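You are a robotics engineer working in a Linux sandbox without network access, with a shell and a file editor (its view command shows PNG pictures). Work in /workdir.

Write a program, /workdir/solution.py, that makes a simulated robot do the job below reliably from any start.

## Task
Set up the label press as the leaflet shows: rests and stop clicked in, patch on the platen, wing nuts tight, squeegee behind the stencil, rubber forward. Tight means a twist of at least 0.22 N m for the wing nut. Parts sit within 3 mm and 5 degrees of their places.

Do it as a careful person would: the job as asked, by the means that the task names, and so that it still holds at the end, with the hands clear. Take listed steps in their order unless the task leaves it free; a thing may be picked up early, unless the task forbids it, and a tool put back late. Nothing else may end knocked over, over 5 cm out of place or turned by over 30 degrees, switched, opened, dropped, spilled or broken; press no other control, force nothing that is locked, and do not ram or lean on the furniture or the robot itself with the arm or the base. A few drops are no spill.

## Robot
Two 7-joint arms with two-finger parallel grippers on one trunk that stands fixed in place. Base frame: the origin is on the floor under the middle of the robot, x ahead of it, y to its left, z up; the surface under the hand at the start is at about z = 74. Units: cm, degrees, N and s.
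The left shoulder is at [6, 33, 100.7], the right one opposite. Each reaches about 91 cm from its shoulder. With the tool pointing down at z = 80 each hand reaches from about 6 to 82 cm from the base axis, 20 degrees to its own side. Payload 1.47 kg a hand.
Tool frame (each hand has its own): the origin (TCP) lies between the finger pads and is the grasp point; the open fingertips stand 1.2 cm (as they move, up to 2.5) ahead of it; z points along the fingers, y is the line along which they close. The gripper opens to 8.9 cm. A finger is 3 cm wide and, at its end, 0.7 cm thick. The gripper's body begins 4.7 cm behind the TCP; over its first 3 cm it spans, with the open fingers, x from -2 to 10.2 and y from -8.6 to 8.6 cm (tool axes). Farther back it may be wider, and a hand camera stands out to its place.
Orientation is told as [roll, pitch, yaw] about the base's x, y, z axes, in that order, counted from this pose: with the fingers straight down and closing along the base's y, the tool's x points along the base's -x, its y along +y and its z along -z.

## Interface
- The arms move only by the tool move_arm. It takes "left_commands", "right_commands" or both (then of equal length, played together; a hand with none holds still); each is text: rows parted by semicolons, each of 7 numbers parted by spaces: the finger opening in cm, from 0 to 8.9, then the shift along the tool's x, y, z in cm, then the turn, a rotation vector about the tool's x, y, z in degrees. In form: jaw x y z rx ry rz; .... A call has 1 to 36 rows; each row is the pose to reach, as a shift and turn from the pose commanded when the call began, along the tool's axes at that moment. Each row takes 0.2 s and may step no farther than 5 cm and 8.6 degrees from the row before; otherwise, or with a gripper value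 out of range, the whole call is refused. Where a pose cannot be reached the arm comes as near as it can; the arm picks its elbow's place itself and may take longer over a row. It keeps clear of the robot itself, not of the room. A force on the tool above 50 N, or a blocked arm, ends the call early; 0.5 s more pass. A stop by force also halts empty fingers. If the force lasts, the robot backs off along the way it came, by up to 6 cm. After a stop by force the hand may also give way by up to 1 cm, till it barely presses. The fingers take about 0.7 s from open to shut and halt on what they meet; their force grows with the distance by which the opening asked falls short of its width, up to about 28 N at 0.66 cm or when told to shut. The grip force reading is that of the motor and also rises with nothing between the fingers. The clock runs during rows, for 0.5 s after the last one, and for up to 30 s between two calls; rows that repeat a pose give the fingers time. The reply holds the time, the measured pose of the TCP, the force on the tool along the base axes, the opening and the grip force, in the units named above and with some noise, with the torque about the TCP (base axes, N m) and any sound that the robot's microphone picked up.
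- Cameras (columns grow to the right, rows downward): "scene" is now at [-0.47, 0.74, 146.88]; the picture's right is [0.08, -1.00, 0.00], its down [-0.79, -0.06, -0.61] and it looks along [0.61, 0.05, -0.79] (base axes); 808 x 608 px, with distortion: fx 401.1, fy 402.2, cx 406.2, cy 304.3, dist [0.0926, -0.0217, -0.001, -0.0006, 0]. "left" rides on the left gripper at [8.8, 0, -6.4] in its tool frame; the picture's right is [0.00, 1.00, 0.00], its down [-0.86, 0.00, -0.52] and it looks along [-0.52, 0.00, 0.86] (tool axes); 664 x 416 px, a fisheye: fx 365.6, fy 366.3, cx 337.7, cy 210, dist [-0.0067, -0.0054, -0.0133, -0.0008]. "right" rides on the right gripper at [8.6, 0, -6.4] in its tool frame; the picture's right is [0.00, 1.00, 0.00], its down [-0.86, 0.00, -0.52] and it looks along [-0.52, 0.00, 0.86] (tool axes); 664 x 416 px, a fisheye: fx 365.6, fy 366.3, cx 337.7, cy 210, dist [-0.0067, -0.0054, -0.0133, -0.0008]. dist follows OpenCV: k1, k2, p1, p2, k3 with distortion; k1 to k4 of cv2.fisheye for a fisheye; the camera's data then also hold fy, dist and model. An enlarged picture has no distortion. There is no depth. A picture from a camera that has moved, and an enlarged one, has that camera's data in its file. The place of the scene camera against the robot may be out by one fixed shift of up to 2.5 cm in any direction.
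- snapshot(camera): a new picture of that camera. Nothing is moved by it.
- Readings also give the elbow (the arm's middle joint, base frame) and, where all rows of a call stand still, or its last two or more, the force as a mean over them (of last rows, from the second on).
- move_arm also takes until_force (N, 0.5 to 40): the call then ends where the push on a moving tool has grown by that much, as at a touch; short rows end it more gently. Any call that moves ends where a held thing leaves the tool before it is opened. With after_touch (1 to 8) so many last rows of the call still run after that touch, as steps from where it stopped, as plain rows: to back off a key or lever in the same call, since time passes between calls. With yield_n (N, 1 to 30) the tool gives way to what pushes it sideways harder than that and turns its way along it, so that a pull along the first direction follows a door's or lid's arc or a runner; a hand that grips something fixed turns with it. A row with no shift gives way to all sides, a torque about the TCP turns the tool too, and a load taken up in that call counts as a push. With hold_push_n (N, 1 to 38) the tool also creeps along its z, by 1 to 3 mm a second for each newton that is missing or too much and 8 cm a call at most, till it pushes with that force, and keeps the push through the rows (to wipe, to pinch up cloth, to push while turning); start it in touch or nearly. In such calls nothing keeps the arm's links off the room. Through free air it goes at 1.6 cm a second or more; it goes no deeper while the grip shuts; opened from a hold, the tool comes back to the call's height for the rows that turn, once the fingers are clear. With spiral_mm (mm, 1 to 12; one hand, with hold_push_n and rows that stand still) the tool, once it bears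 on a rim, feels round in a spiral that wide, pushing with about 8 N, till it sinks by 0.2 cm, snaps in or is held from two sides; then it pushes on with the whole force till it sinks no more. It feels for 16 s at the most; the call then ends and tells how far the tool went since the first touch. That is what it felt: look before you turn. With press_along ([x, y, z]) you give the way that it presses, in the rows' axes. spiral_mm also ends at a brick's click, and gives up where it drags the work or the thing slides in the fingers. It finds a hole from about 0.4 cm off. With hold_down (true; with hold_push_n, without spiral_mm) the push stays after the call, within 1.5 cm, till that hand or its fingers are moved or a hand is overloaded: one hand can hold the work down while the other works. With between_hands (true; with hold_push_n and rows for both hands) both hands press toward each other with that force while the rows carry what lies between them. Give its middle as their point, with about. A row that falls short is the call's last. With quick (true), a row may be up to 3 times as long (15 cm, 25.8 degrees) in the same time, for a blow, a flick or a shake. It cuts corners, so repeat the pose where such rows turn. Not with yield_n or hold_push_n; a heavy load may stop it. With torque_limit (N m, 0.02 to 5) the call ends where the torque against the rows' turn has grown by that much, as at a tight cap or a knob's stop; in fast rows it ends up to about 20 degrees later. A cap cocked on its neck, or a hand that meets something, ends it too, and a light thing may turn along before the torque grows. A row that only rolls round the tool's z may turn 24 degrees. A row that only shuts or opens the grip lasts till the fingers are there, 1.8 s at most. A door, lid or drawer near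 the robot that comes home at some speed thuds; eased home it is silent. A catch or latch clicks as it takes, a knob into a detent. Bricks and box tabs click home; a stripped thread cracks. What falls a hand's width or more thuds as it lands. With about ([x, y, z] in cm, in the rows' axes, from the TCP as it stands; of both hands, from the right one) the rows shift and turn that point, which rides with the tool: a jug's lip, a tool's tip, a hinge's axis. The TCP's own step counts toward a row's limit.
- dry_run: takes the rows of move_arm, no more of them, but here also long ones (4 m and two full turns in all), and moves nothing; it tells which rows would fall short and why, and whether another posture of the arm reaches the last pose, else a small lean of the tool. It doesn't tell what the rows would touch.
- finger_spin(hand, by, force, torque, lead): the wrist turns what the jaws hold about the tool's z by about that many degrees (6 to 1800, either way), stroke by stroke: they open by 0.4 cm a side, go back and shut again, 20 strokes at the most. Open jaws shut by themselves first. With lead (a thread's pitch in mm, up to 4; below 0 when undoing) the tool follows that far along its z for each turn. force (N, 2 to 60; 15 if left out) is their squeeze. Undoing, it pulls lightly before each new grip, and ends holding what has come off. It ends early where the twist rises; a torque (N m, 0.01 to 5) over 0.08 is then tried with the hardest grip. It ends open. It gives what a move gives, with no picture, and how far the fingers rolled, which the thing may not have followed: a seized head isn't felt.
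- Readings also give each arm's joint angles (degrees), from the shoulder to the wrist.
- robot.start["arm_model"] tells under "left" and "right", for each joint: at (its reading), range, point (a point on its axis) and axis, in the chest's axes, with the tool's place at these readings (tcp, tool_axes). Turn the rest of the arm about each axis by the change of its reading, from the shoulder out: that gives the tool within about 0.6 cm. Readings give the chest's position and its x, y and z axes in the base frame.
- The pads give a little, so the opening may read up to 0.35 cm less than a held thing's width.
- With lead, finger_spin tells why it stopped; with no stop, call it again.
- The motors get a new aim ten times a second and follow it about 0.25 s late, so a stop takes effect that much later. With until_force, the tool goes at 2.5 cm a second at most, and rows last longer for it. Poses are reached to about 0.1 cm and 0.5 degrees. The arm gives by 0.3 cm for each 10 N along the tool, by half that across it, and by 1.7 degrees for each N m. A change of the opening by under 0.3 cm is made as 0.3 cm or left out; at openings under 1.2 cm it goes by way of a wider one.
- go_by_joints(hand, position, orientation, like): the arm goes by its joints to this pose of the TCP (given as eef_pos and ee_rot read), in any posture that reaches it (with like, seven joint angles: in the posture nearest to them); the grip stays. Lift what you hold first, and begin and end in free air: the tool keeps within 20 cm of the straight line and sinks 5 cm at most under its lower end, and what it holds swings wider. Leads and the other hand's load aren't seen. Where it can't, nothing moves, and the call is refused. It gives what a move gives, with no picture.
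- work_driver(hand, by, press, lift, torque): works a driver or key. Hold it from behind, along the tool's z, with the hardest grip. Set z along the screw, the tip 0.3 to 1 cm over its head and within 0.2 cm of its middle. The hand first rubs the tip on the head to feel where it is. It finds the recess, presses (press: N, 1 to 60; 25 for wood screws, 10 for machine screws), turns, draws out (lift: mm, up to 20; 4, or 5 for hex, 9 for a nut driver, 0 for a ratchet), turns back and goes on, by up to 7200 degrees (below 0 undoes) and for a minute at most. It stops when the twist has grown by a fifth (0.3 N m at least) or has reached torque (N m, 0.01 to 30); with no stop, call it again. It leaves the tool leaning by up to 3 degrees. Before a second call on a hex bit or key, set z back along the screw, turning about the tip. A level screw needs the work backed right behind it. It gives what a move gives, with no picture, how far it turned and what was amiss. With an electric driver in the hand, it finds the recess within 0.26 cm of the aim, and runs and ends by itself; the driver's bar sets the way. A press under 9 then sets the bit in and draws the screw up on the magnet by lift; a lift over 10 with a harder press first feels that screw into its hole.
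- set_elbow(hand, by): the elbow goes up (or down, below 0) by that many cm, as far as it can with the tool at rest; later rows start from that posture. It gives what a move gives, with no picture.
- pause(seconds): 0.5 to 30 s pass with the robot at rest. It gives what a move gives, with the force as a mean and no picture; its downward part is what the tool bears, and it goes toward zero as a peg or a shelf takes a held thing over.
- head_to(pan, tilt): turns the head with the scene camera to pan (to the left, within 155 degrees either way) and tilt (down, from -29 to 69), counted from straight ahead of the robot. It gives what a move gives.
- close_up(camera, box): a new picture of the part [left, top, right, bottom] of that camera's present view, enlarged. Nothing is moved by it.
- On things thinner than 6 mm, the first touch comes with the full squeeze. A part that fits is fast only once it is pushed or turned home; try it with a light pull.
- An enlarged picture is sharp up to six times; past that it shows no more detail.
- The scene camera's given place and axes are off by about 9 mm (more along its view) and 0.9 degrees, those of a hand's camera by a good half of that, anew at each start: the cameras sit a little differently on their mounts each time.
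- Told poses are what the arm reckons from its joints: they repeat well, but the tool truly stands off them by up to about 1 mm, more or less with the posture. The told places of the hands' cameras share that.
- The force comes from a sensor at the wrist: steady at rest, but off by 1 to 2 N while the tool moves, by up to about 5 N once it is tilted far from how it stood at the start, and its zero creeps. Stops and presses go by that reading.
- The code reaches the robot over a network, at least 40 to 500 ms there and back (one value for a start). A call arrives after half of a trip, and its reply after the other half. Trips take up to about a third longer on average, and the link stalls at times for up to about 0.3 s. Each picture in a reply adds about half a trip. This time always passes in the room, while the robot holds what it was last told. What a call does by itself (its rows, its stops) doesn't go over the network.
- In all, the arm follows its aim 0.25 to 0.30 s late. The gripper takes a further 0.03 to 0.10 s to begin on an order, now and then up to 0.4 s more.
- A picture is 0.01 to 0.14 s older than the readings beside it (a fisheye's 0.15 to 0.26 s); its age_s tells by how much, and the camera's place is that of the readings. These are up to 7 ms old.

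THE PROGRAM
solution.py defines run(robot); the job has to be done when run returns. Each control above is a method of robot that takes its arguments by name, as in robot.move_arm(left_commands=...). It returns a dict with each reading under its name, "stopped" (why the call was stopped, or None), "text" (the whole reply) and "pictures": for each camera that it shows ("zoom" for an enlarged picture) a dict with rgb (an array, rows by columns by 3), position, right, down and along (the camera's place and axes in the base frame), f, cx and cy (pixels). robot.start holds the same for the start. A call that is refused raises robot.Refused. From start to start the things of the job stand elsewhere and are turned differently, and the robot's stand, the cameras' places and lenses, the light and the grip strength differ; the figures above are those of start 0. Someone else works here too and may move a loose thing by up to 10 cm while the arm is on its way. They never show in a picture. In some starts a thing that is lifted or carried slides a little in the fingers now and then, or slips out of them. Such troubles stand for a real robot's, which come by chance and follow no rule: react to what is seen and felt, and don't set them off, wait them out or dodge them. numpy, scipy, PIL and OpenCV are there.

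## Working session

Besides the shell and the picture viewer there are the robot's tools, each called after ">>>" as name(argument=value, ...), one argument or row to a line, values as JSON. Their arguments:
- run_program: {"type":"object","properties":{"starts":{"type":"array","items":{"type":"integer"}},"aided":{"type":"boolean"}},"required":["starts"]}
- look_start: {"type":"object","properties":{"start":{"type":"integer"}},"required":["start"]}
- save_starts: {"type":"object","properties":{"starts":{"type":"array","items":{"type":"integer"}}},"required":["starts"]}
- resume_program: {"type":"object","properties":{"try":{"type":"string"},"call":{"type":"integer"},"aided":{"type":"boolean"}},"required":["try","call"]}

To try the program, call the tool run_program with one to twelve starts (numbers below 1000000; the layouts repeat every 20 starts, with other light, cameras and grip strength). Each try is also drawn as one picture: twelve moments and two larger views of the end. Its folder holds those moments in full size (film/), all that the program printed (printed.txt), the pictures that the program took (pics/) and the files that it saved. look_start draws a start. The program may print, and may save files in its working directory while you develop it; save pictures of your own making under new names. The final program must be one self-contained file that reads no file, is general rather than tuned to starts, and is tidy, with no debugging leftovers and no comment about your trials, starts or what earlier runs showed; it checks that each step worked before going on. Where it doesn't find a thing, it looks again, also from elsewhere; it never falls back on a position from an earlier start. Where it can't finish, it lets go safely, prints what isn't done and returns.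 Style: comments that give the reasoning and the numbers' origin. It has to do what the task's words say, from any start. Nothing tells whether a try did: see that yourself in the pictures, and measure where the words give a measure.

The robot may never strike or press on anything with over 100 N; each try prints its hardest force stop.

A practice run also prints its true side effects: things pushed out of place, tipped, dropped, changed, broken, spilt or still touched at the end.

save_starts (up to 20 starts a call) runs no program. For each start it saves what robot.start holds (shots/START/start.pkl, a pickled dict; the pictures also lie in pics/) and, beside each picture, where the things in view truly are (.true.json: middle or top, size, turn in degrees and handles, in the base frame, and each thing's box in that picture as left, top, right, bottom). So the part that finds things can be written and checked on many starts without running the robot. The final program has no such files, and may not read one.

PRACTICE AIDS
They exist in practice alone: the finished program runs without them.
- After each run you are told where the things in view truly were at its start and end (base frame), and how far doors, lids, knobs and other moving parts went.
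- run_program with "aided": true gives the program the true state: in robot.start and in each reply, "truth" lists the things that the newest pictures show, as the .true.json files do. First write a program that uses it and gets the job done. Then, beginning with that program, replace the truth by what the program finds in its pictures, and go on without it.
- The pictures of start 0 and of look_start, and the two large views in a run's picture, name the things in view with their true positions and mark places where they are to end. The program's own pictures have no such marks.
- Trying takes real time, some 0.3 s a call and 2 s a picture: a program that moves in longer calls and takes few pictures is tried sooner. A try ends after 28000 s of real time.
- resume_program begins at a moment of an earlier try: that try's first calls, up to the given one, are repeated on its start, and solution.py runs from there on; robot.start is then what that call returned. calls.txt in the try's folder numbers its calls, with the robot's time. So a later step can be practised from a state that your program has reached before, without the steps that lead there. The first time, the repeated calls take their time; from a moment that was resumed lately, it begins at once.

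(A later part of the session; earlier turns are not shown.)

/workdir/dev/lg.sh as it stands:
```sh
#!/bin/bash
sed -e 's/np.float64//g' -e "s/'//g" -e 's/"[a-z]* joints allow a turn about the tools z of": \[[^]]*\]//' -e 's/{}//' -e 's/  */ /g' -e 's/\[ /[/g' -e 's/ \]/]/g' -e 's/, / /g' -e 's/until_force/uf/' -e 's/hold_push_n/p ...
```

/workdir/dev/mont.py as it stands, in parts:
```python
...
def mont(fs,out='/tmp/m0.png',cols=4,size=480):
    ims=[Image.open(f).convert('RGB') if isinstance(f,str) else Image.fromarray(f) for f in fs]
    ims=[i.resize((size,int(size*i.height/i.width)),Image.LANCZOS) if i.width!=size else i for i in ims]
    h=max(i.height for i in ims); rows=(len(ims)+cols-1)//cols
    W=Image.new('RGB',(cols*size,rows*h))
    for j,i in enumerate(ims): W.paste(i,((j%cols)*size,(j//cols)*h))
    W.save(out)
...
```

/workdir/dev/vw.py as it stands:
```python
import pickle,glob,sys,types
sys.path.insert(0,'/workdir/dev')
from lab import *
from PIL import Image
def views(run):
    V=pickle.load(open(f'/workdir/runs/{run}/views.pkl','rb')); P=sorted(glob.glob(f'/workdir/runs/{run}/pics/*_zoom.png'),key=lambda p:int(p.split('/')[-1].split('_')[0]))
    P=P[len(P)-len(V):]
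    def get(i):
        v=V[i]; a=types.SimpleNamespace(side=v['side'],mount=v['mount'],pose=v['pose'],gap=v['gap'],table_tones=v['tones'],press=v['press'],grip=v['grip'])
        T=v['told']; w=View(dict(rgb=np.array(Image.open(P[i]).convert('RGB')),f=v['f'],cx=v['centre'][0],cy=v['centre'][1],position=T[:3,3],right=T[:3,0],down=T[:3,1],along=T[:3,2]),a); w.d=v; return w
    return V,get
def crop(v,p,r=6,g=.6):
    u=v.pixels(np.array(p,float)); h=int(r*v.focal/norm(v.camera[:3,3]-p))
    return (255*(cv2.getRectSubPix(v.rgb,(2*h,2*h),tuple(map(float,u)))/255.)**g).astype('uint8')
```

>>> run_program(
  starts=[200,201,203,205,207,210,212,213,214,217],
  aided=true,
)

```text
start 200: the program ran to its end; ended at 1475 s after 715 calls; force stops 0; side effects: none; picture: runs/017_start200/film.png
truly, at the start (base frame, cm): white platen middle [53.9, 43.0, 75.1], turned -72.0 degrees; black patch middle [52.9, -27.0, 75.8], turned -96.0 degrees; orange spacer middle [56.9, -35.4, 74.4], turned -55.0 degrees; orange spacer middle [61.9, -26.4, 74.4], turned 126.0 degrees; violet label screen middle [74.9, 44.9, 74.9], turned 59.0 degrees; clamp bar middle [43.1, 30.1, 74.5], turned 66.0 degrees; label squeegee middle [43.2, -19.9, 74.8], turned 70.0 degrees; red screen rest middle [71.1, -16.7, 76.6], turned -107.0 degrees; red screen rest middle [69.6, -21.5, 76.6], turned -107.0 degrees; yellow side stop middle [68.2, -26.3, 77.4], turned -107.0 degrees; wing nut middle [58.5, -8.3, 75.1], turned -117.0 degrees; wing nut middle [52.3, -9.1, 75.1], turned -124.0 degrees; blue hinge plate middle [69.1, 10.0, 79.3], turned to 70.0 degrees (shut 0.0, open 70.0); patch rest middle [52.9, -27.0, 74.8], turned -96.0 degrees
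truly, at the end (base frame, cm): white platen middle [54.6, 10.0, 76.9], turned -90.0 degrees; black patch middle [54.4, 10.0, 77.8], turned -90.0 degrees; orange spacer middle [73.9, 22.3, 75.1], turned 157.0 degrees; orange spacer middle [65.6, 4.4, 77.9], turned 151.0 degrees; violet label screen middle [74.9, 44.9, 74.9], turned 59.0 degrees; clamp bar middle [43.1, 30.1, 74.5], turned 66.0 degrees; label squeegee middle [43.2, -19.9, 74.8], turned 70.0 degrees; red screen rest middle [48.8, 17.0, 76.4], turned -58.0 degrees; red screen rest middle [48.8, 3.0, 76.4], turned -84.0 degrees; yellow side stop middle [60.0, -1.0, 77.3], turned -77.0 degrees; wing nut middle [58.5, -8.3, 75.1], turned -117.0 degrees; wing nut middle [52.3, -9.1, 75.1], turned -124.0 degrees; patch rest middle [52.9, -27.0, 74.8], turned -96.0 degrees
truly, parts that move: blue hinge plate turns from 0 (shut) to 70 (open) degrees: 70 at the start, -0 to 70 on the way, -0 at the end
put a spacer on the left stud: the right hand did not get to [65. 15. 87.]: stopped in row 15 (right hand): the held thing left the tool; the commanded pose is now the measured one
put a spacer on the left stud: a spacer is not to be seen
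put a spacer on the left stud: a spacer is not to be seen
put a spacer on the left stud: a spacer is not to be seen
put a spacer on the left stud: a spacer is not to be seen
Not done: put a spacer on the left stud; put the screen on the studs; put the clamp bar on the studs; tighten a wing nut on the right stud; tighten a wing nut on the left stud; lay the squeegee behind the stencil; take the hands clear

start 201: the program ran to its end; ended at 1607 s after 773 calls; force stops 0; side effects: none; picture: runs/017_start201/film.png
truly, at the start (base frame, cm): white platen middle [41.5, 46.8, 75.1], turned -92.0 degrees; black patch middle [49.7, -26.3, 75.8], turned -99.0 degrees; orange spacer middle [37.5, -0.5, 74.4], turned 72.0 degrees; orange spacer middle [37.1, 5.8, 74.4], turned -52.0 degrees; violet label screen middle [64.8, 45.2, 74.9], turned 86.0 degrees; clamp bar middle [34.9, 22.8, 74.5], turned 104.0 degrees; label squeegee middle [45.9, -7.6, 74.8], turned 60.0 degrees; red screen rest middle [62.9, -8.1, 76.6], turned -94.0 degrees; red screen rest middle [62.5, -13.1, 76.6], turned -94.0 degrees; yellow side stop middle [62.2, -18.1, 77.4], turned -94.0 degrees; wing nut middle [55.9, -6.9, 74.9], turned 178.0 degrees; wing nut middle [51.7, -17.5, 75.1], turned -91.0 degrees; patch rest middle [49.7, -26.3, 74.8], turned -99.0 degrees; stop holder middle [62.5, -13.1, 75.0], turned -94.0 degrees; blue hinge plate middle [64.1, 15.0, 79.3], turned to 70.0 degrees (shut 0.0, open 70.0)
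truly, at the end (base frame, cm): white platen middle [49.6, 15.0, 76.9], turned 90.0 degrees; black patch middle [49.5, 15.0, 77.8], turned -90.0 degrees; orange spacer middle [60.7, 20.5, 77.9], turned 127.0 degrees; orange spacer middle [60.7, 9.5, 77.9], turned -52.0 degrees; violet label screen middle [52.7, 14.9, 79.2], turned -90.0 degrees; clamp bar middle [60.7, 15.0, 80.6], turned 90.0 degrees; label squeegee middle [55.3, 15.1, 79.3], turned 90.0 degrees; red screen rest middle [43.8, 22.0, 76.4], turned -96.0 degrees; red screen rest middle [43.8, 8.0, 76.4], turned -60.0 degrees; yellow side stop middle [55.0, 4.0, 77.3], turned -82.0 degrees; wing nut middle [60.6, 20.5, 82.2], turned -158.0 degrees; wing nut middle [60.6, 9.5, 82.2], turned 75.0 degrees; patch rest middle [49.7, -26.3, 74.8], turned -99.0 degrees
truly, parts that move: blue hinge plate turns from 0 (shut) to 70 (open) degrees: 70 at the start, -0 to 70 on the way, -0 at the end
put the platen on its pins: the platen is not where it was
The press is set up.

start 203: the program ran to its end; ended at 1266 s after 744 calls; force stops 0; side effects: none; picture: runs/017_start203/film.png
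truly, at the start (base frame, cm): white platen middle [42.1, 33.9, 75.1], turned -97.0 degrees; black patch middle [40.6, -35.2, 75.8], turned -80.0 degrees; orange spacer middle [68.2, -7.4, 74.4], turned -88.0 degrees; orange spacer middle [30.9, -7.5, 74.4], turned 157.0 degrees; violet label screen middle [59.4, 41.0, 74.9], turned 4.0 degrees; clamp bar middle [33.1, 33.1, 74.5], turned 75.0 degrees; label squeegee middle [35.2, -22.7, 74.8], turned -119.0 degrees; red screen rest middle [55.0, -15.9, 76.6], turned -57.0 degrees; red screen rest middle [57.7, -20.1, 76.6], turned -57.0 degrees; yellow side stop middle [60.5, -24.3, 77.4], turned -57.0 degrees; wing nut middle [46.9, -13.4, 74.9], turned -155.0 degrees; wing nut middle [44.4, -22.3, 75.1], turned -81.0 degrees; patch rest middle [40.6, -35.2, 74.8], turned -80.0 degrees; stop holder middle [57.7, -20.1, 75.0], turned -57.0 degrees; blue hinge plate middle [59.1, 5.0, 79.3], turned to 70.0 degrees (shut 0.0, open 70.0)
truly, at the end (base frame, cm): white platen middle [44.5, 5.0, 76.9], turned 90.0 degrees; black patch middle [44.5, 4.9, 77.8], turned 90.0 degrees; orange spacer middle [55.7, -0.5, 77.9], turned -91.0 degrees; orange spacer middle [55.7, 10.5, 77.9], turned -175.0 degrees; violet label screen middle [47.7, 5.0, 79.2], turned -90.0 degrees; clamp bar middle [55.6, 5.0, 80.6], turned -90.0 degrees; label squeegee middle [50.3, 4.8, 79.3], turned 89.0 degrees; red screen rest middle [38.8, 12.0, 76.4], turned -25.0 degrees; red screen rest middle [38.8, -2.0, 76.4], turned -50.0 degrees; yellow side stop middle [50.0, -6.0, 77.3], turned -47.0 degrees; wing nut middle [55.6, 10.5, 82.2], turned 79.0 degrees; wing nut middle [55.6, -0.5, 82.2], turned 64.0 degrees; patch rest middle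 [40.6, -35.2, 74.8], turned -80.0 degrees; stop holder middle [57.8, -20.1, 75.0], turned -57.0 degrees
truly, parts that move: blue hinge plate turns from 0 (shut) to 70 (open) degrees: 70 at the start, -0 to 70 on the way, -0 at the end
The press is set up.

start 205: the program ran to its end; ended at 1258 s after 769 calls; force stops 0; side effects: none; picture: runs/017_start205/film.png
truly, at the start (base frame, cm): white platen middle [39.3, 34.3, 75.1], turned -76.0 degrees; black patch middle [34.8, -35.2, 75.8], turned -108.0 degrees; orange spacer middle [56.4, -9.3, 74.4], turned 157.0 degrees; orange spacer middle [25.4, 6.8, 74.4], turned -101.0 degrees; violet label screen middle [57.6, 30.1, 74.9], turned -79.0 degrees; clamp bar middle [29.9, 31.3, 74.5], turned 88.0 degrees; label squeegee middle [35.4, -19.3, 74.8], turned 91.0 degrees; red screen rest middle [53.2, -21.0, 76.6], turned -84.0 degrees; red screen rest middle [53.7, -25.9, 76.6], turned -84.0 degrees; yellow side stop middle [54.2, -30.9, 77.4], turned -84.0 degrees; wing nut middle [48.7, -14.6, 74.9], turned -161.0 degrees; wing nut middle [45.4, -22.8, 75.1], turned -54.0 degrees; blue hinge plate middle [54.1, 5.0, 79.3], turned to 70.0 degrees (shut 0.0, open 70.0); stop holder middle [53.7, -25.9, 75.0], turned -84.0 degrees; patch rest middle [34.8, -35.2, 74.8], turned -108.0 degrees; press leaflet middle [72.2, -8.0, 87.3], turned -82.0 degrees
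truly, at the end (base frame, cm): white platen middle [39.6, 4.9, 76.9], turned -90.0 degrees; black patch middle [39.5, 4.9, 77.8], turned -90.0 degrees; orange spacer middle [50.7, -0.6, 77.9], turned -116.0 degrees; orange spacer middle [50.6, 10.4, 77.9], turned -70.0 degrees; violet label screen middle [42.7, 5.0, 79.2], turned -90.0 degrees; clamp bar middle [50.7, 5.0, 80.6], turned 90.0 degrees; label squeegee middle [45.5, 5.1, 79.3], turned 90.0 degrees; red screen rest middle [33.8, 12.0, 76.4], turned -39.0 degrees; red screen rest middle [33.8, -2.0, 76.4], turned -22.0 degrees; yellow side stop middle [45.0, -6.0, 77.2], turned -68.0 degrees; wing nut middle [50.6, 10.5, 82.2], turned -101.0 degrees; wing nut middle [50.6, -0.5, 82.2], turned 79.0 degrees; patch rest middle [34.8, -35.2, 74.8], turned -108.0 degrees; stop holder middle [53.7, -25.9, 75.0], turned -84.0 degrees
truly, parts that move: blue hinge plate turns from 0 (shut) to 70 (open) degrees: 70 at the start, -0 to 70 on the way, -0 at the end
lay the patch on the platen: the patch doesn't show at its place
The press is set up.

start 207: the program ran to its end; ended at 880 s after 527 calls; force stops 0; side effects: none; picture: runs/017_start207/film.png
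truly, at the start (base frame, cm): white platen middle [35.2, 29.8, 75.1], turned -113.0 degrees; black patch middle [39.0, -33.0, 75.8], turned -73.0 degrees; orange spacer middle [58.2, -19.4, 74.4], turned -96.0 degrees; orange spacer middle [25.7, -15.3, 74.4], turned 49.0 degrees; violet label screen middle [56.2, 32.6, 74.9], turned -72.0 degrees; clamp bar middle [24.1, 33.6, 74.5], turned -96.0 degrees; label squeegee middle [27.3, -25.6, 74.8], turned -133.0 degrees; red screen rest middle [52.7, -20.1, 76.6], turned -93.0 degrees; red screen rest middle [52.5, -25.1, 76.6], turned -93.0 degrees; yellow side stop middle [52.2, -30.1, 77.4], turned -93.0 degrees; wing nut middle [53.4, -13.6, 75.1], turned -120.0 degrees; wing nut middle [37.3, -15.6, 74.9], turned 98.0 degrees; blue hinge plate middle [54.1, 5.0, 79.3], turned to 70.0 degrees (shut 0.0, open 70.0); patch rest middle [39.0, -33.0, 74.8], turned -73.0 degrees; stop holder middle [52.5, -25.1, 75.0], turned -93.0 degrees; press leaflet middle [71.6, -2.7, 87.3], turned -89.0 degrees
truly, at the end (base frame, cm): white platen middle [39.5, 5.0, 76.9], turned 90.0 degrees; black patch middle [39.5, 5.1, 77.8], turned 90.0 degrees; orange spacer middle [50.6, -0.5, 77.9], turned 140.0 degrees; orange spacer middle [50.6, 10.6, 77.9], turned 44.0 degrees; violet label screen middle [42.7, 5.0, 79.2], turned -90.0 degrees; clamp bar middle [24.1, 33.6, 74.5], turned -96.0 degrees; label squeegee middle [27.3, -25.6, 74.8], turned -133.0 degrees; red screen rest middle [33.8, 12.0, 76.4], turned -38.0 degrees; red screen rest middle [33.8, -2.0, 76.4], turned -21.0 degrees; yellow side stop middle [45.0, -6.0, 77.2], turned -61.0 degrees; wing nut middle [53.4, -13.6, 75.1], turned -120.0 degrees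; wing nut middle [37.3, -15.6, 74.9], turned 98.0 degrees; patch rest middle [39.0, -33.0, 74.8], turned -73.0 degrees; stop holder middle [52.5, -25.1, 75.0], turned -93.0 degrees
truly, parts that move: blue hinge plate turns from 0 (shut) to 70 (open) degrees: 70 at the start, -0 to 70 on the way, -0 at the end
put the screen on the studs: the screen did not come up
put the clamp bar on the studs: the right hand did not get to [24. 34. 83.]: None
put the clamp bar on the studs: the right hand did not get to [24. 34. 83.]: None
put the clamp bar on the studs: the right hand did not get to [24. 34. 83.]: None
put the clamp bar on the studs: the right hand did not get to [24. 34. 83.]: None
put the clamp bar on the studs: the right hand did not get to [24. 34. 83.]: None
Not done: put the clamp bar on the studs; tighten a wing nut on the right stud; tighten a wing nut on the left stud; lay the squeegee behind the stencil; take the hands clear

start 210: the program ran to its end; ended at 1483 s after 796 calls; force stops 2, the hardest at 50 N; side effects: none; picture: runs/017_start210/film.png
truly, at the start (base frame, cm): white platen middle [35.2, 39.4, 75.1], turned -102.0 degrees; black patch middle [36.2, -25.9, 75.8], turned -88.0 degrees; orange spacer middle [24.3, 1.9, 74.4], turned 81.0 degrees; orange spacer middle [59.1, -2.7, 74.4], turned -160.0 degrees; violet label screen middle [55.2, 47.3, 74.9], turned -153.0 degrees; clamp bar middle [26.8, 31.4, 74.5], turned 89.0 degrees; label squeegee middle [29.2, -13.4, 74.8], turned 34.0 degrees; red screen rest middle [49.6, -9.2, 76.6], turned -53.0 degrees; red screen rest middle [52.6, -13.2, 76.6], turned -53.0 degrees; yellow side stop middle [55.6, -17.2, 77.4], turned -53.0 degrees;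 wing nut middle [40.0, -5.9, 74.9], turned -64.0 degrees; wing nut middle [49.4, -2.2, 74.9], turned 98.0 degrees; blue hinge plate middle [54.1, 15.0, 79.3], turned to 70.0 degrees (shut 0.0, open 70.0); stop holder middle [52.6, -13.2, 75.0], turned -53.0 degrees; patch rest middle [36.2, -25.9, 74.8], turned -88.0 degrees; press leaflet middle [72.8, 7.8, 87.3], turned -87.0 degrees
truly, at the end (base frame, cm): white platen middle [39.5, 15.0, 76.9], turned 90.0 degrees; black patch middle [39.4, 15.0, 77.8], turned -90.0 degrees; orange spacer middle [50.6, 20.4, 77.9], turned 117.0 degrees; orange spacer middle [50.7, 9.4, 77.9], turned -164.0 degrees; violet label screen middle [42.7, 14.9, 79.2], turned -90.0 degrees; clamp bar middle [50.7, 14.9, 80.6], turned 90.0 degrees; label squeegee middle [29.2, -13.4, 74.8], turned 34.0 degrees; red screen rest middle [33.8, 22.0, 76.4], turned -51.0 degrees; red screen rest middle [33.8, 8.0, 76.4], turned -20.0 degrees; yellow side stop middle [45.0, 4.0, 77.2], turned -53.0 degrees; wing nut middle [50.6, 9.5, 82.2], turned -171.0 degrees; wing nut middle [41.0, -16.2, 74.9], turned 40.0 degrees; patch rest middle [36.2, -25.9, 74.8], turned -88.0 degrees; blue hinge plate middle [52.5, 15.0, 77.5], turned to -0.0 degrees (shut 0.0, open 70.0)
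truly, parts that move: blue hinge plate turns from 0 (shut) to 70 (open) degrees: 70 at the start, -0 to 70 on the way, -0 at the end
tighten a wing nut on the right stud: the fingers shut to 3.87 cm where the nut was
tighten a wing nut on the left stud: the fingers shut to 3.2 cm where the nut was
tighten a wing nut on the left stud: the fingers shut to 3.41 cm where the nut was
tighten a wing nut on the left stud: the fingers shut to 3.24 cm where the nut was
tighten a wing nut on the left stud: the fingers shut to 3.28 cm where the nut was
tighten a wing nut on the left stud: the fingers shut to 3.41 cm where the nut was
Not done: tighten a wing nut on the left stud; lay the squeegee behind the stencil; take the hands clear

start 212: the program ran to its end; ended at 1464 s after 792 calls; force stops 0; side effects: none; picture: runs/017_start212/film.png
truly, at the start (base frame, cm): white platen middle [37.6, 18.0, 75.1], turned 94.0 degrees; black patch middle [36.2, -41.6, 75.8], turned -87.0 degrees; orange spacer middle [51.8, -50.9, 74.4], turned -85.0 degrees; orange spacer middle [50.8, -22.8, 74.4], turned 179.0 degrees; violet label screen middle [55.6, 21.5, 74.9], turned -120.0 degrees; clamp bar middle [28.4, 23.9, 74.5], turned -78.0 degrees; label squeegee middle [26.5, -30.4, 74.8], turned 115.0 degrees; red screen rest middle [54.6, -30.9, 76.6], turned -111.0 degrees; red screen rest middle [52.8, -35.6, 76.6], turned -111.0 degrees; yellow side stop middle [51.0, -40.2, 77.4], turned -111.0 degrees; wing nut middle [42.1, -24.9, 74.9], turned 130.0 degrees; wing nut middle [44.4, -35.1, 75.1], turned -70.0 degrees; stop holder middle [52.8, -35.6, 75.0], turned -111.0 degrees; patch rest middle [36.2, -41.6, 74.8], turned -87.0 degrees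; blue hinge plate middle [54.1, -5.0, 79.3], turned to 70.0 degrees (shut 0.0, open 70.0); press leaflet middle [73.6, -15.9, 87.3], turned -82.0 degrees
truly, at the end (base frame, cm): white platen middle [39.5, -5.0, 76.9], turned 90.0 degrees; black patch middle [39.5, -5.1, 77.8], turned 91.0 degrees; orange spacer middle [50.6, 0.4, 77.9], turned -26.0 degrees; orange spacer middle [50.7, -10.6, 77.9], turned -174.0 degrees; violet label screen middle [42.7, -5.0, 79.2], turned -90.0 degrees; clamp bar middle [50.7, -5.1, 80.6], turned -90.0 degrees; label squeegee middle [45.5, -4.9, 79.3], turned 90.0 degrees; red screen rest middle [33.8, 2.0, 76.4], turned -63.0 degrees; red screen rest middle [33.8, -12.0, 76.4], turned -82.0 degrees; yellow side stop middle [45.0, -16.0, 77.2], turned -147.0 degrees; wing nut middle [50.6, 0.5, 82.2], turned 172.0 degrees; wing nut middle [50.6, -10.5, 82.2], turned 51.0 degrees; patch rest middle [36.2, -41.6, 74.8], turned -87.0 degrees; stop holder middle [52.8, -35.6, 75.0], turned -111.0 degrees
truly, parts that move: blue hinge plate turns from 0 (shut) to 70 (open) degrees: 70 at the start, -0 to 70 on the way, -0 at the end
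click in the stop: the right hand did not get to [ 45. -16.  83.]: stopped in row 1 (right hand): the held thing left the tool; the commanded pose is now the measured one
The press is set up.

start 213: the program ran to its end; ended at 1384 s after 766 calls; force stops 0; side effects: none; picture: runs/017_start213/film.png
truly, at the start (base frame, cm): white platen middle [33.0, 37.5, 75.1], turned -87.0 degrees; black patch middle [42.8, -32.0, 75.8], turned -92.0 degrees; orange spacer middle [34.2, -29.3, 74.4], turned 10.0 degrees; orange spacer middle [57.7, -11.7, 74.4], turned -127.0 degrees; violet label screen middle [49.9, 44.3, 74.9], turned 88.0 degrees; clamp bar middle [25.9, 28.6, 74.5], turned -92.0 degrees; label squeegee middle [31.2, -15.2, 74.8], turned -176.0 degrees; red screen rest middle [55.5, -21.1, 76.6], turned -101.0 degrees; red screen rest middle [54.5, -26.0, 76.6], turned -101.0 degrees; yellow side stop middle [53.5, -30.9, 77.4], turned -101.0 degrees; wing nut middle [43.0, -15.0, 74.9], turned 35.0 degrees; wing nut middle [30.6, -23.6, 74.9], turned -128.0 degrees; blue hinge plate middle [54.1, 5.0, 79.3], turned to 70.0 degrees (shut 0.0, open 70.0); patch rest middle [42.8, -32.0, 74.8], turned -92.0 degrees; stop holder middle [54.5, -26.0, 75.0], turned -101.0 degrees; press leaflet middle [74.4, 4.0, 87.3], turned -96.0 degrees
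truly, at the end (base frame, cm): white platen middle [39.5, 5.0, 76.9], turned 90.0 degrees; black patch middle [39.6, 4.9, 77.8], turned -90.0 degrees; orange spacer middle [50.7, 10.5, 77.9], turned 38.0 degrees; orange spacer middle [50.6, -0.5, 77.9], turned -161.0 degrees; violet label screen middle [42.7, 4.9, 79.2], turned -90.0 degrees; clamp bar middle [50.7, 5.1, 80.6], turned 90.0 degrees; label squeegee middle [45.5, 5.1, 79.3], turned 90.0 degrees; red screen rest middle [33.8, 12.0, 76.4], turned -65.0 degrees; red screen rest middle [33.8, -2.0, 76.4], turned -42.0 degrees; yellow side stop middle [45.0, -6.0, 77.2], turned -87.0 degrees; wing nut middle [50.6, -0.5, 82.2], turned -150.0 degrees; wing nut middle [50.6, 10.5, 82.2], turned -99.0 degrees; patch rest middle [42.9, -32.0, 74.8], turned -92.0 degrees; stop holder middle [54.5, -26.0, 75.0], turned -101.0 degrees
truly, parts that move: blue hinge plate turns from 0 (shut) to 70 (open) degrees: 70 at the start, -0 to 70 on the way, -0 at the end
The press is set up.

start 214: the program ran to its end; ended at 1368 s after 693 calls; force stops 0; side effects: none; picture: runs/017_start214/film.png
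truly, at the start (base frame, cm): white platen middle [34.9, 28.6, 75.1], turned -100.0 degrees; black patch middle [30.5, -37.9, 75.8], turned -89.0 degrees; orange spacer middle [41.9, -25.1, 74.4], turned -109.0 degrees; orange spacer middle [56.4, -39.0, 74.4], turned -49.0 degrees; violet label screen middle [65.8, 36.5, 74.9], turned 151.0 degrees; clamp bar middle [27.2, 21.5, 74.5], turned -88.0 degrees; label squeegee middle [25.0, -22.2, 74.8], turned 82.0 degrees; red screen rest middle [51.6, -20.1, 76.6], turned -81.0 degrees; red screen rest middle [52.4, -25.0, 76.6], turned -81.0 degrees; yellow side stop middle [53.2, -29.9, 77.4], turned -81.0 degrees; wing nut middle [39.1, -17.9, 75.1], turned -90.0 degrees; wing nut middle [44.4, -19.0, 75.1], turned -80.0 degrees; blue hinge plate middle [54.1, 0.0, 79.3], turned to 70.0 degrees (shut 0.0, open 70.0); patch rest middle [30.5, -37.9, 74.8], turned -89.0 degrees; stop holder middle [52.4, -25.0, 75.0], turned -81.0 degrees; press leaflet middle [72.9, -4.3, 87.3], turned -106.0 degrees
truly, at the end (base frame, cm): white platen middle [39.5, 0.0, 76.9], turned 90.0 degrees; black patch middle [39.5, 0.1, 77.8], turned 90.0 degrees; orange spacer middle [50.6, -5.5, 77.9], turned -79.0 degrees; orange spacer middle [50.6, 5.5, 77.9], turned -20.0 degrees; violet label screen middle [42.7, -0.1, 79.2], turned -90.0 degrees; clamp bar middle [50.7, -0.1, 80.6], turned -90.0 degrees; label squeegee middle [45.3, 0.1, 79.3], turned 90.0 degrees; red screen rest middle [33.8, 7.0, 76.4], turned -36.0 degrees; red screen rest middle [33.8, -7.0, 76.4], turned -47.0 degrees; yellow side stop middle [45.0, -11.0, 77.2], turned -53.0 degrees; wing nut middle [50.6, 5.5, 82.2], turned 71.0 degrees; wing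 nut middle [50.6, -5.5, 82.2], turned 59.0 degrees; patch rest middle [30.5, -37.9, 74.8], turned -89.0 degrees; stop holder middle [52.4, -25.0, 75.0], turned -81.0 degrees
truly, parts that move: blue hinge plate turns from 0 (shut) to 70 (open) degrees: 70 at the start, -0 to 70 on the way, -0 at the end
The press is set up.

start 217: the program ran to its end; ended at 1630 s after 767 calls; force stops 0; side effects: none; picture: runs/017_start217/film.png
truly, at the start (base frame, cm): white platen middle [44.6, 27.4, 75.1], turned -68.0 degrees; black patch middle [48.2, -36.9, 75.8], turned -75.0 degrees; orange spacer middle [51.9, -27.2, 74.4], turned -143.0 degrees; orange spacer middle [35.5, -10.1, 74.4], turned 20.0 degrees; violet label screen middle [70.3, 29.8, 74.9], turned -70.0 degrees; clamp bar middle [36.2, 7.8, 74.5], turned -84.0 degrees; label squeegee middle [37.3, -23.5, 74.8], turned 107.0 degrees; red screen rest middle [60.3, -19.8, 74.9], turned 10.0 degrees; red screen rest middle [62.7, -31.7, 76.6], turned -105.0 degrees; yellow side stop middle [61.4, -36.5, 77.4], turned -105.0 degrees; wing nut middle [48.9, -19.7, 75.1], turned -95.0 degrees; wing nut middle [54.1, -21.4, 74.9], turned -80.0 degrees; patch rest middle [48.2, -36.9, 74.8], turned -75.0 degrees; stop holder middle [62.7, -31.7, 75.0], turned -105.0 degrees; blue hinge plate middle [64.1, 0.0, 79.3], turned to 70.0 degrees (shut 0.0, open 70.0)
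truly, at the end (base frame, cm): white platen middle [49.5, 0.0, 76.9], turned -90.0 degrees; black patch middle [49.6, 0.1, 77.8], turned 90.0 degrees; orange spacer middle [60.6, -5.4, 77.9], turned -142.0 degrees; orange spacer middle [60.6, 5.6, 77.9], turned 11.0 degrees; violet label screen middle [52.7, 0.0, 79.2], turned -90.0 degrees; clamp bar middle [60.7, -0.1, 80.6], turned -90.0 degrees; label squeegee middle [55.4, 0.2, 79.3], turned 90.0 degrees; red screen rest middle [43.8, -7.0, 76.4], turned 25.0 degrees; red screen rest middle [43.8, 7.0, 76.4], turned -43.0 degrees; yellow side stop middle [55.0, -11.0, 77.2], turned -74.0 degrees; wing nut middle [60.6, -5.5, 82.2], turned 56.0 degrees; wing nut middle [60.6, 5.5, 82.2], turned -169.0 degrees; patch rest middle [48.2, -36.9, 74.8], turned -75.0 degrees; stop holder middle [62.7, -31.7, 75.0], turned -105.0 degrees
truly, parts that move: blue hinge plate turns from 0 (shut) to 70 (open) degrees: 70 at the start, -0 to 70 on the way, -0 at the end
The press is set up.
```

```bash
cd /workdir; grep -h cpu runs/017_*/log.txt | tr '\n' ' '; echo; cat > dev/ctx.sh <<'E'
#!/bin/bash
# ctx.sh RUN pattern before after [nth]
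/workdir/dev/lg.sh $1 | sed -e 's/ M \[[^]]*\]//' > /tmp/l.txt; n=$(grep -n -E "$2" /tmp/l.txt | sed -n "${5:-1}p" | cut -d: -f1); sed -n "$((n-$3)),$((n+$4))p" /tmp/l.txt | cut -c1-${W:-200}
E
chmod +x dev/ctx.sh; echo == 200; dev/ctx.sh 017_start200 TROUBLE 14 9; dev/lg.sh 017_start200 | awk '/TROUBLE/{f=1} f' | grep "finds" | head -4 | cut -c1-250; echo == 207; dev/ctx.sh 017_start207 TROUBLE 12 8;  dev/ctx.sh 017_start207 TROUBLE 8 3 2
```

```text
cpu 57 MB 313 cpu 62 MB 314 cpu 52 MB 314 cpu 54 MB 314 cpu 48 MB 313 cpu 105 MB 316 cpu 61 MB 319 cpu 60 MB 319 cpu 54 MB 312 cpu 87 MB 319 
== 200
 #358 729s r 11 jaw [8.900] [-13.28 -45.55 8.84] [0.2 12.2 -174.1] F [-0.2 -0.3 -0.3] gap 8.86
 #359 731s go_b r 1 jaw [] [-13.27 -45.51 8.82] [0.2 12.1 -173.9] F [-0.7 0.1 -0.2] gap 8.86
 #360 732s r 1 jaw [8.900] [-13.27 -45.52 8.92] [0.1 12.1 -174.5] F [-0.2 0 -0.4] gap 8.86
 #362 picture r
 confirm spacer [0. 0.02 0. 0. 0. 0.] vs truth [-0.06 0.04 0.05] tilt 0 score 0.85
 #363 736s r 2 jaw [3.800] [-13.27 -45.52 8.93] [0.1 12.1 -174.5] F [-0.4 -0.1 -0.8] gap 3.74
 #364 738s r 4 jaw [3.800] [-13.32 -45.47 5.88] [0.1 12.1 -174.5] F [-0.4 0 -0.4] gap 3.74
 #365 741s r 10 jaw [3.800] {uf: 4} [-13.23 -45.51 2.92] [0.1 12.1 -174.5] F [-0.2 0 -0.4] gap 3.74
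 #366 743s r 2 jaw [1.600] [-13.21 -45.52 2.96] [0.1 12.2 -174.5] F [-0.4 -0.1 1.9] gap 2.24
 #368 picture r
 #369 748s r 6 jaw [1.600] [-13.23 -45.49 4.45] [0.2 12.1 -174.5] F [-0.4 0.1 -0.8] gap 2.24
 #370 750s r 5 jaw [1.600] [-13.28 -45.46 8.92] [0.2 12.1 -174.5] F [-0.4 -0.1 -0.9] gap 2.24
 inhand (0.83 0.08 -0.1 -0)
 #371 754s r 17 jaw [1.600] [-0.28 -3.24 16.27] [0 11.9 -154.2] F [-0.3 -0.2 -0.6] gap 1.61 STOP row 15 the held thing left the tool; the commanded pose is now the measured one {heard: thud}
TROUBLE the right hand did not get to [65. 15. 87.]: row 15 the held thing left the tool; the commanded pose is now the measured one
 #372 759s r 20 jaw [1.600] [-33.85 -51.07 30.04] [-0.1 -2.4 -61.5] F [-0.1 0 -0.7] gap 1.61
 #373 761s r 3 jaw [1.600] [-41.52 -52.08 26.] [-0.1 -0.1 -47.3] F [-0.4 0 -0.5] gap 1.61
 #374 762s go_b r 1 jaw [] [-41.53 -52.04 26.04] [-0.1 -0.1 -47.4] F [-0.2 -0.2 -0.4] gap 1.61
 #375 764s r 1 jaw [1.600] [-41.53 -52.06 26.04] [-0.1 -0.1 -47.4] F [-0.4 -0.1 -0.5] gap 1.61
 #376 769s l 20 jaw [8.900] [-0.98 -3.1 15.22] [-0.1 7.8 2.7] F [-0.3 -0.2 -0.4] gap 8.89
 #377 770s l 1 jaw [8.900] [-0.96 -3.06 15.23] [-0.1 7.8 2.7] F [-0.3 -0.3 -0.3] gap 8.89
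 #379 picture l
 #380 776s l 16 jaw [8.900] [0.25 -4.14 15.25] [0.2 8.2 93.1] F [-0.2 -0.5 -1.2] gap 8.89
 #381 778s l 1 jaw [8.900] [0.26 -4.15 15.24] [0.2 8.2 92.9] F [-0.3 -0.4 -1.1] gap 8.89
 finds spacer [(0.6 4.9 12.9 0.4 up)] vs truth [0.54 0.61 -0.65] tilt 90
 finds spacer []
 finds spacer [(0.45 4.7 12.7 0.4 up)] vs truth [0.36 0.49 -0.65] tilt 90
 finds spacer []
== 207
 #380 625s l 1 jaw [8.900] [9. 29.95 8.67] [-0.1 0.3 107.9] F [-0.3 0.1 -0.1] gap 8.85
 #382 picture l
 confirm screen [-0. -0.07 0. 0. 0. 0.06] vs truth [0.01 -0.01 0.07] tilt 0 score 0.75
 #383 628s l 2 jaw [4.600] [9. 29.95 8.67] [-0.1 0.3 107.9] F [-0.3 0.2 0] gap 4.56
 #384 629s l 4 jaw [4.600] [9.05 29.92 5.62] [0 0.3 107.9] F [-0.3 0 -0.3] gap 4.56
 #385 630s l 1 jaw [4.600] [9.07 29.93 5.79] [-0.1 0.3 107.9] F [-0.2 0.1 -0.3] gap 4.56
 #386 631s l 1 jaw [4.600] [8.98 29.94 5.69] [0.3 -0.3 107.9] F [-0.3 0 -0.2] gap 4.56
 #387 634s l 11 jaw [4.600] {uf: 4} [8.99 29.92 2.73] [0.3 -0.3 107.9] F [-0.4 -0.2 -0.2] gap 4.56
 #388 635s l 2 jaw [2.400] [8.98 29.92 2.73] [0.2 -0.3 107.9] F [-0.6 0.1 -0.1] gap 3.19
 #390 picture l
 #391 638s l 6 jaw [2.400] [9.02 29.96 4.2] [0 -0.3 107.9] F [-0.5 0.2 -2.0] gap 3.19
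 #392 640s l 5 jaw [2.400] [8.99 29.91 8.75] [0.3 -0.3 107.9] F [-0.2 0.2 -0.1] gap 2.36 STOP row 5 the held thing left the tool; the commanded pose is now the measured one
TROUBLE the screen did not come up [(0.78 0.02 0.03 0)]
 #393 641s l 2 jaw [8.900] [8.99 29.9 8.75] [0.3 -0.3 107.9] F [-0.1 0.1 -0.3] gap 8.85
 #394 645s l 15 jaw [8.900] [-3.97 25.09 25.37] [-0.1 7.9 24.4] F [-0.1 0.2 -0.6] gap 8.85
 #395 646s go_b l 1 jaw [] [-3.96 25.06 25.38] [-0.1 8.0 24.5] F [0 0.1 -0.6] gap 8.85
 #396 647s l 1 jaw [8.900] [-3.96 25.06 25.38] [-0.1 8.0 24.5] F [0.1 0.1 -0.6] gap 8.85
 #398 picture l
 #399 652s l 15 jaw [8.900] [4.06 22.09 25.37] [-0.1 8.2 114.4] F [-0.3 0.1 0] gap 8.85
 #400 653s l 1 jaw [8.900] [4.04 22.12 25.37] [-0.1 8.2 114.3] F [-0.2 0.2 -0.3] gap 8.85
 #402 picture l
PICK bar right cost 0 width 2.4 [-30.58 28.51 0.5]
 #437 708s l 12 jaw [8.900] [-26.79 36.96 25.91] [0 0.1 47.3] F [0.1 0.4 -0.4] gap 8.85
 #438 710s go_b l 1 jaw [] [-26.81 36.98 25.85] [0.1 0 47.3] F [-0.1 0.4 -0.4] gap 8.85
 #439 710s l 1 jaw [8.900] [-26.69 36.88 26.04] [0 -0.1 47.3] F [-0.1 0.5 -0.5] gap 8.85
 #440 716s r 20 jaw [8.900] [-4.77 -6.96 26.35] [0.1 -0.7 -76.1] F [0.2 0.3 -0.1] gap 8.89
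 #441 719s r 13 jaw [8.900] [-28.28 27.23 10.15] [0 0.2 -94.5] F [0.1 0.4 -0.2] gap 8.89 {right hand out of reach approached as far as the arm can: row 13 (row 13: the arm would meet the other arm; sh
 #442 721s go_b r 1 jaw [] [-28.25 27.18 10.2] [0.1 0.2 -94.5] F [0.2 0.4 -0.1] gap 8.89
 #443 722s r 1 jaw [8.900] [-28.37 27.2 10.09] [0.1 0.1 -94.5] F [0 0.2 -0.3] gap 8.89 {right hand out of reach approached as far as the arm can: row 1 (row 1: the arm would meet the other arm; short 
TROUBLE the right hand did not get to [24. 34. 83.]: None
 #444 726s r 20 jaw [8.900] [-7.49 -27.36 29.75] [-0.2 -0.4 -65.4] F [-0.4 0.3 -0.9] gap 8.89
 #445 729s r 12 jaw [8.900] [-26.56 -47.07 25.82] [0.2 0.1 -47.5] F [0.4 0 -0.4] gap 8.89
 #446 731s go_b r 1 jaw [] [-26.53 -47.12 25.79] [0.2 0 -47.4] F [-0.2 -0.2 -0.1] gap 8.89
```

```bash
cd /workdir; dev/lg.sh 017_start210 | sed -e 's/ M \[[^]]*\]//' | awk '/CHECK bar/{f=1} f' | grep -E "^(PICK| confirm| inhand| watch| lower|CHECK| finds|TROUBLE)|STOP" | grep -v "touch$" | cut -c1-200 | head -40; dev/ctx.sh 017_start210 TROUBLE 7 2 2
```

```text
CHECK bar 1 share 0.88 miss [0.06 -0.07 0.11] fit vs truth [-0.06 -0.11 0.08] tilt 0 goal vs truth [-0.12 -0.03 0.08] tilt 0
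 finds nut [(0.84 -5.2 -17.2 0.9 side) (0.49 -5.6 -17.3 1.2 up) (0.46 -5.5 -16.6 1.2 up) (0.45 -5.6 -17.1 1.2 up)] vs truth [-0.01 0.01 0.07] tilt 90
PICK nut right cost 0 width 2.3 [-5.16 -17.21 0.91]
 confirm nut [0. 0.08 -0.02 0.83 0. -0.] vs truth [-0.04 0.07 0.07] tilt 90 score 0.83
 inhand (0.79 0.07 -0.05 -0.04)
 watch nut fits [0.81 0.81 0.62 0.42 0.24] first (-0.27 -0.05 0.22) vs truth [0.06 0.06 0.02] tilt 90
 lower left 0.00
 finds nut [(0.73 -12.7 -30.3 0.9 side) (0.48 -12.6 -29.9 1.2 up) (0.47 -13.1 -30.1 1.2 up) (0.41 -13.5 -31.1 1.2 up)] vs truth [-0.13 -0.07 0.07] tilt 90
PICK nut left cost 0 width 4.16 [-12.69 -30.29 0.91]
 confirm nut [0. -0.27 0.09 -13.88 0. 0.] vs truth [-0.09 -0.11 0.07] tilt 90 score 0.65
 #525 915s l 2 jaw [3.360] [-12.08 -30.73 2.81] [0.2 -0.1 145.8] F [0 0.4 3.4] gap 3.87 STOP row 1 the force on the tool passed its limit at 50 N (the readings are from after the stop); the commanded 
TROUBLE the fingers shut to 3.87 cm where the nut was
 finds nut [(0.82 -14.6 -20.9 0.9 side) (0.45 -14.5 -20.3 1.2 up) (0.42 -14.5 -20.1 1.2 up)] vs truth [-0.03 0.02 0.07] tilt 90
PICK nut left cost 0 width 4.16 [-14.58 -20.9 0.91]
 confirm nut [0. -0.01 0.05 -1.05 0. 0.] vs truth [-0.07 -0.02 0.07] tilt 90 score 0.84
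 inhand (0.71 -0.16 -0.02 0.1)
 watch nut fits [0.82 0.81 0.82 0.61 0.58] first (-0.05 0.06 0.02) vs truth [-0.04 -0. 0.1] tilt 27
 #566 993s l 15 jaw [3.360] {uf: 4} [-15.5 -20.03 2.75] [0.5 63.4 -179.8] F [0.5 -0.5 -2.1] gap 4.16 STOP row 14 touch{stops so far: 1 the hardest at 50 N}
 lower left 0.05
 finds nut [(0.79 -15.0 -20.0 1.2 up) (0.44 -14.8 -19.9 0.9 side) (0.38 -15.5 -19.7 0.9 side) (0.38 -15.6 -20.1 0.9 side)] vs truth [0.01 0.05 0.12] tilt 0
PICK nut left cost 0 width 4.16 [-15.04 -19.96 1.16]
 confirm nut [0.03 -0.07 0. 0. 0. 0.18] vs truth [0.04 -0.02 0.12] tilt 0 score 0.81
 inhand (0.76 -0.08 0.03 0.09)
 watch nut fits [0.79 0.79 0.51 0.45 0.41] first (-0.13 -0.02 0.09) vs truth [-0.01 0.07 0.11] tilt 0
 #607 1068s l 11 jaw [3.360] {uf: 4} [-4.05 -5.52 11.7] [-0.2 0 -58.0] F [0.9 -0.8 0.4] gap 4.16 STOP row 6 touch{stops so far: 1 the hardest at 50 N}
 lower left 0.77
 #608 1076s l 3 jaw [3.360] {push: 8 spiral_mm: 4 press_along: [0 0.003 1.0]} [-3.96 -5.52 10.92] [0.6 -0.8 -57.9] F [0.7 -0.4 0.5] gap 4.16 STOP row 3 it sank and bears again or is held from two side
 #609 1077s l 3 jaw [3.360] {uf: 4} [-3.96 -5.52 10.92] [0.6 -0.8 -57.9] F [-0.1 0.1 0.5] gap 4.16 STOP row 3 touch{stops so far: 1 the hardest at 50 N}
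 lower left -0.01
 #612 1086s l 10 jaw [3.360] {uf: 7} [-3.95 -5.49 10.76] [-0.4 -0.6 12.0] F [0.1 0.3 0.1] gap 4.16 STOP row 6 touch{stops so far: 1 the hardest at 50 N}
 #656 1218s l 31 jaw [3.360] {tl: 0.08} [-4.01 -5.42 10.36] [0.1 0.1 128.2] F [0.3 0.9 0.1] gap 4.16 STOP row 12 the torque grew by the amount asked; the commanded pose is now the measured one {stops 
 finds nut [(0.73 -12.9 -30.5 0.9 side) (0.47 -12.9 -30.2 1.2 up) (0.47 -13.3 -30.4 1.2 up) (0.41 -13.4 -31.3 1.2 up)] vs truth [-0.15 0. 0.07] tilt 90
PICK nut right cost 0 width 4.16 [-12.9 -30.51 0.91]
 confirm nut [0. -0.2 0.08 -13.6 -0. 0.] vs truth [-0.07 0.02 0.07] tilt 90 score 0.65
 #700 1290s r 2 jaw [3.360] [-12.12 -30.67 3.06] [0.1 0 145.7] F [1.6 0.6 2.5] gap 3.2 STOP row 1 the force on the tool passed its limit at 50 N (the readings are from after the stop); the commanded p
TROUBLE the fingers shut to 3.2 cm where the nut was
 finds nut [(0.74 -13.1 -30.7 0.9 side) (0.73 -13.1 -30.7 0.9 side) (0.49 -13.0 -30.4 1.2 up) (0.48 -13.5 -30.5 1.2 up)] vs truth [-0.12 0.01 0.07] tilt 90
PICK nut right cost 0 width 4.16 [-13.07 -30.7 0.91]
 confirm nut [0. -0.16 0.08 -12.21 0. 0.] vs truth [-0.02 0.03 0.07] tilt 90 score 0.64
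TROUBLE the fingers shut to 3.41 cm where the nut was
 #694 1282s r 1 jaw [8.900] [-12.54 -30.89 8.56] [-0.1 -0.1 132.2] F [0.2 0.5 0.5] gap 8.88 {stops so far: 1 the hardest at 50 N}
 #696 picture r
 confirm nut [0. -0.2 0.08 -13.6 -0. 0.] vs truth [-0.07 0.02 0.07] tilt 90 score 0.65
 #697 1285s r 2 jaw [5.600] [-12.54 -30.89 8.56] [-0.1 -0.1 132.2] F [0.1 0.5 0.5] gap 5.56 {stops so far: 1 the hardest at 50 N}
 #698 1286s r 4 jaw [5.600] [-12.39 -30.83 5.5] [0.1 -0.2 145.6] F [0.1 0.4 0.5] gap 5.56 {stops so far: 1 the hardest at 50 N}
 #699 1289s r 11 jaw [5.600] {uf: 4} [-12.37 -30.82 2.57] [0.1 -0.2 145.5] F [0.2 0.5 0.6] gap 5.56 {stops so far: 1 the hardest at 50 N}
 #700 1290s r 2 jaw [3.360] [-12.12 -30.67 3.06] [0.1 0 145.7] F [1.6 0.6 2.5] gap 3.2 STOP row 1 the force on the tool passed its limit at 50 N (the readings are from after the stop); the commanded p
TROUBLE the fingers shut to 3.2 cm where the nut was
 #701 1292s r 2 jaw [3.800] [-12.35 -30.78 2.86] [0.1 0 145.6] F [0.2 0.8 3.5] gap 3.8 {stops so far: 2 the hardest at 50 N}
 #702 1294s r 7 jaw [3.800] [-12.39 -30.77 8.71] [0.1 0 145.6] F [-0.1 0.5 0.6] gap 3.8 {stops so far: 2 the hardest at 50 N}
```

```bash
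cd /workdir/dev; cat > t9.py <<'E'
from vw import *
V,get=views('017_start210')
idx=[i for i,v in enumerate(V) if 480<v['n']<530 or 680<v['n']<700]
out=[]
for i in idx:
    v=get(i); e=[e for e in v.d['truth'] if e['name']=='wing nut']
    print(i,v.d['n'],[(x['centre'],x['yaw'],x['tilt']) for x in e])
    for x in e:
        if x['centre'][1]<-10 or x['centre'][0]>48 and x['centre'][2]<76: out.append(cv2.resize(crop(v,x['centre'],3.5),(300,300)))
mont(out[:12],cols=4,size=300)
E
python t9.py
```

```text
71 481 [([40.0, -5.9, 74.9], -64.0, 90), ([49.4, -2.2, 74.9], 98.0, 90)]
72 490 [([40.0, -5.9, 74.9], -64.0, 90), ([49.3, -2.2, 74.9], 97.0, 90)]
73 497 [([40.0, -5.9, 74.9], -64.0, 90), ([42.1, -15.1, 79.0], 45.0, 90)]
74 507 [([40.0, -5.9, 74.9], -64.0, 90), ([42.0, -15.2, 74.9], 45.0, 90)]
75 511 [([40.0, -5.9, 74.9], -64.0, 90), ([42.0, -15.2, 74.9], 45.0, 90)]
76 520 [([40.0, -5.9, 74.9], -64.0, 90), ([42.0, -15.2, 74.9], 45.0, 90)]
87 686 [([50.6, 9.5, 82.2], -171.0, 0), ([41.8, -15.5, 74.9], 44.0, 90)]
88 690 [([50.6, 9.5, 82.2], -171.0, 0), ([41.8, -15.5, 74.9], 44.0, 90)]
89 696 [([50.6, 9.5, 82.2], -171.0, 0), ([41.8, -15.5, 74.9], 44.0, 90)]
```

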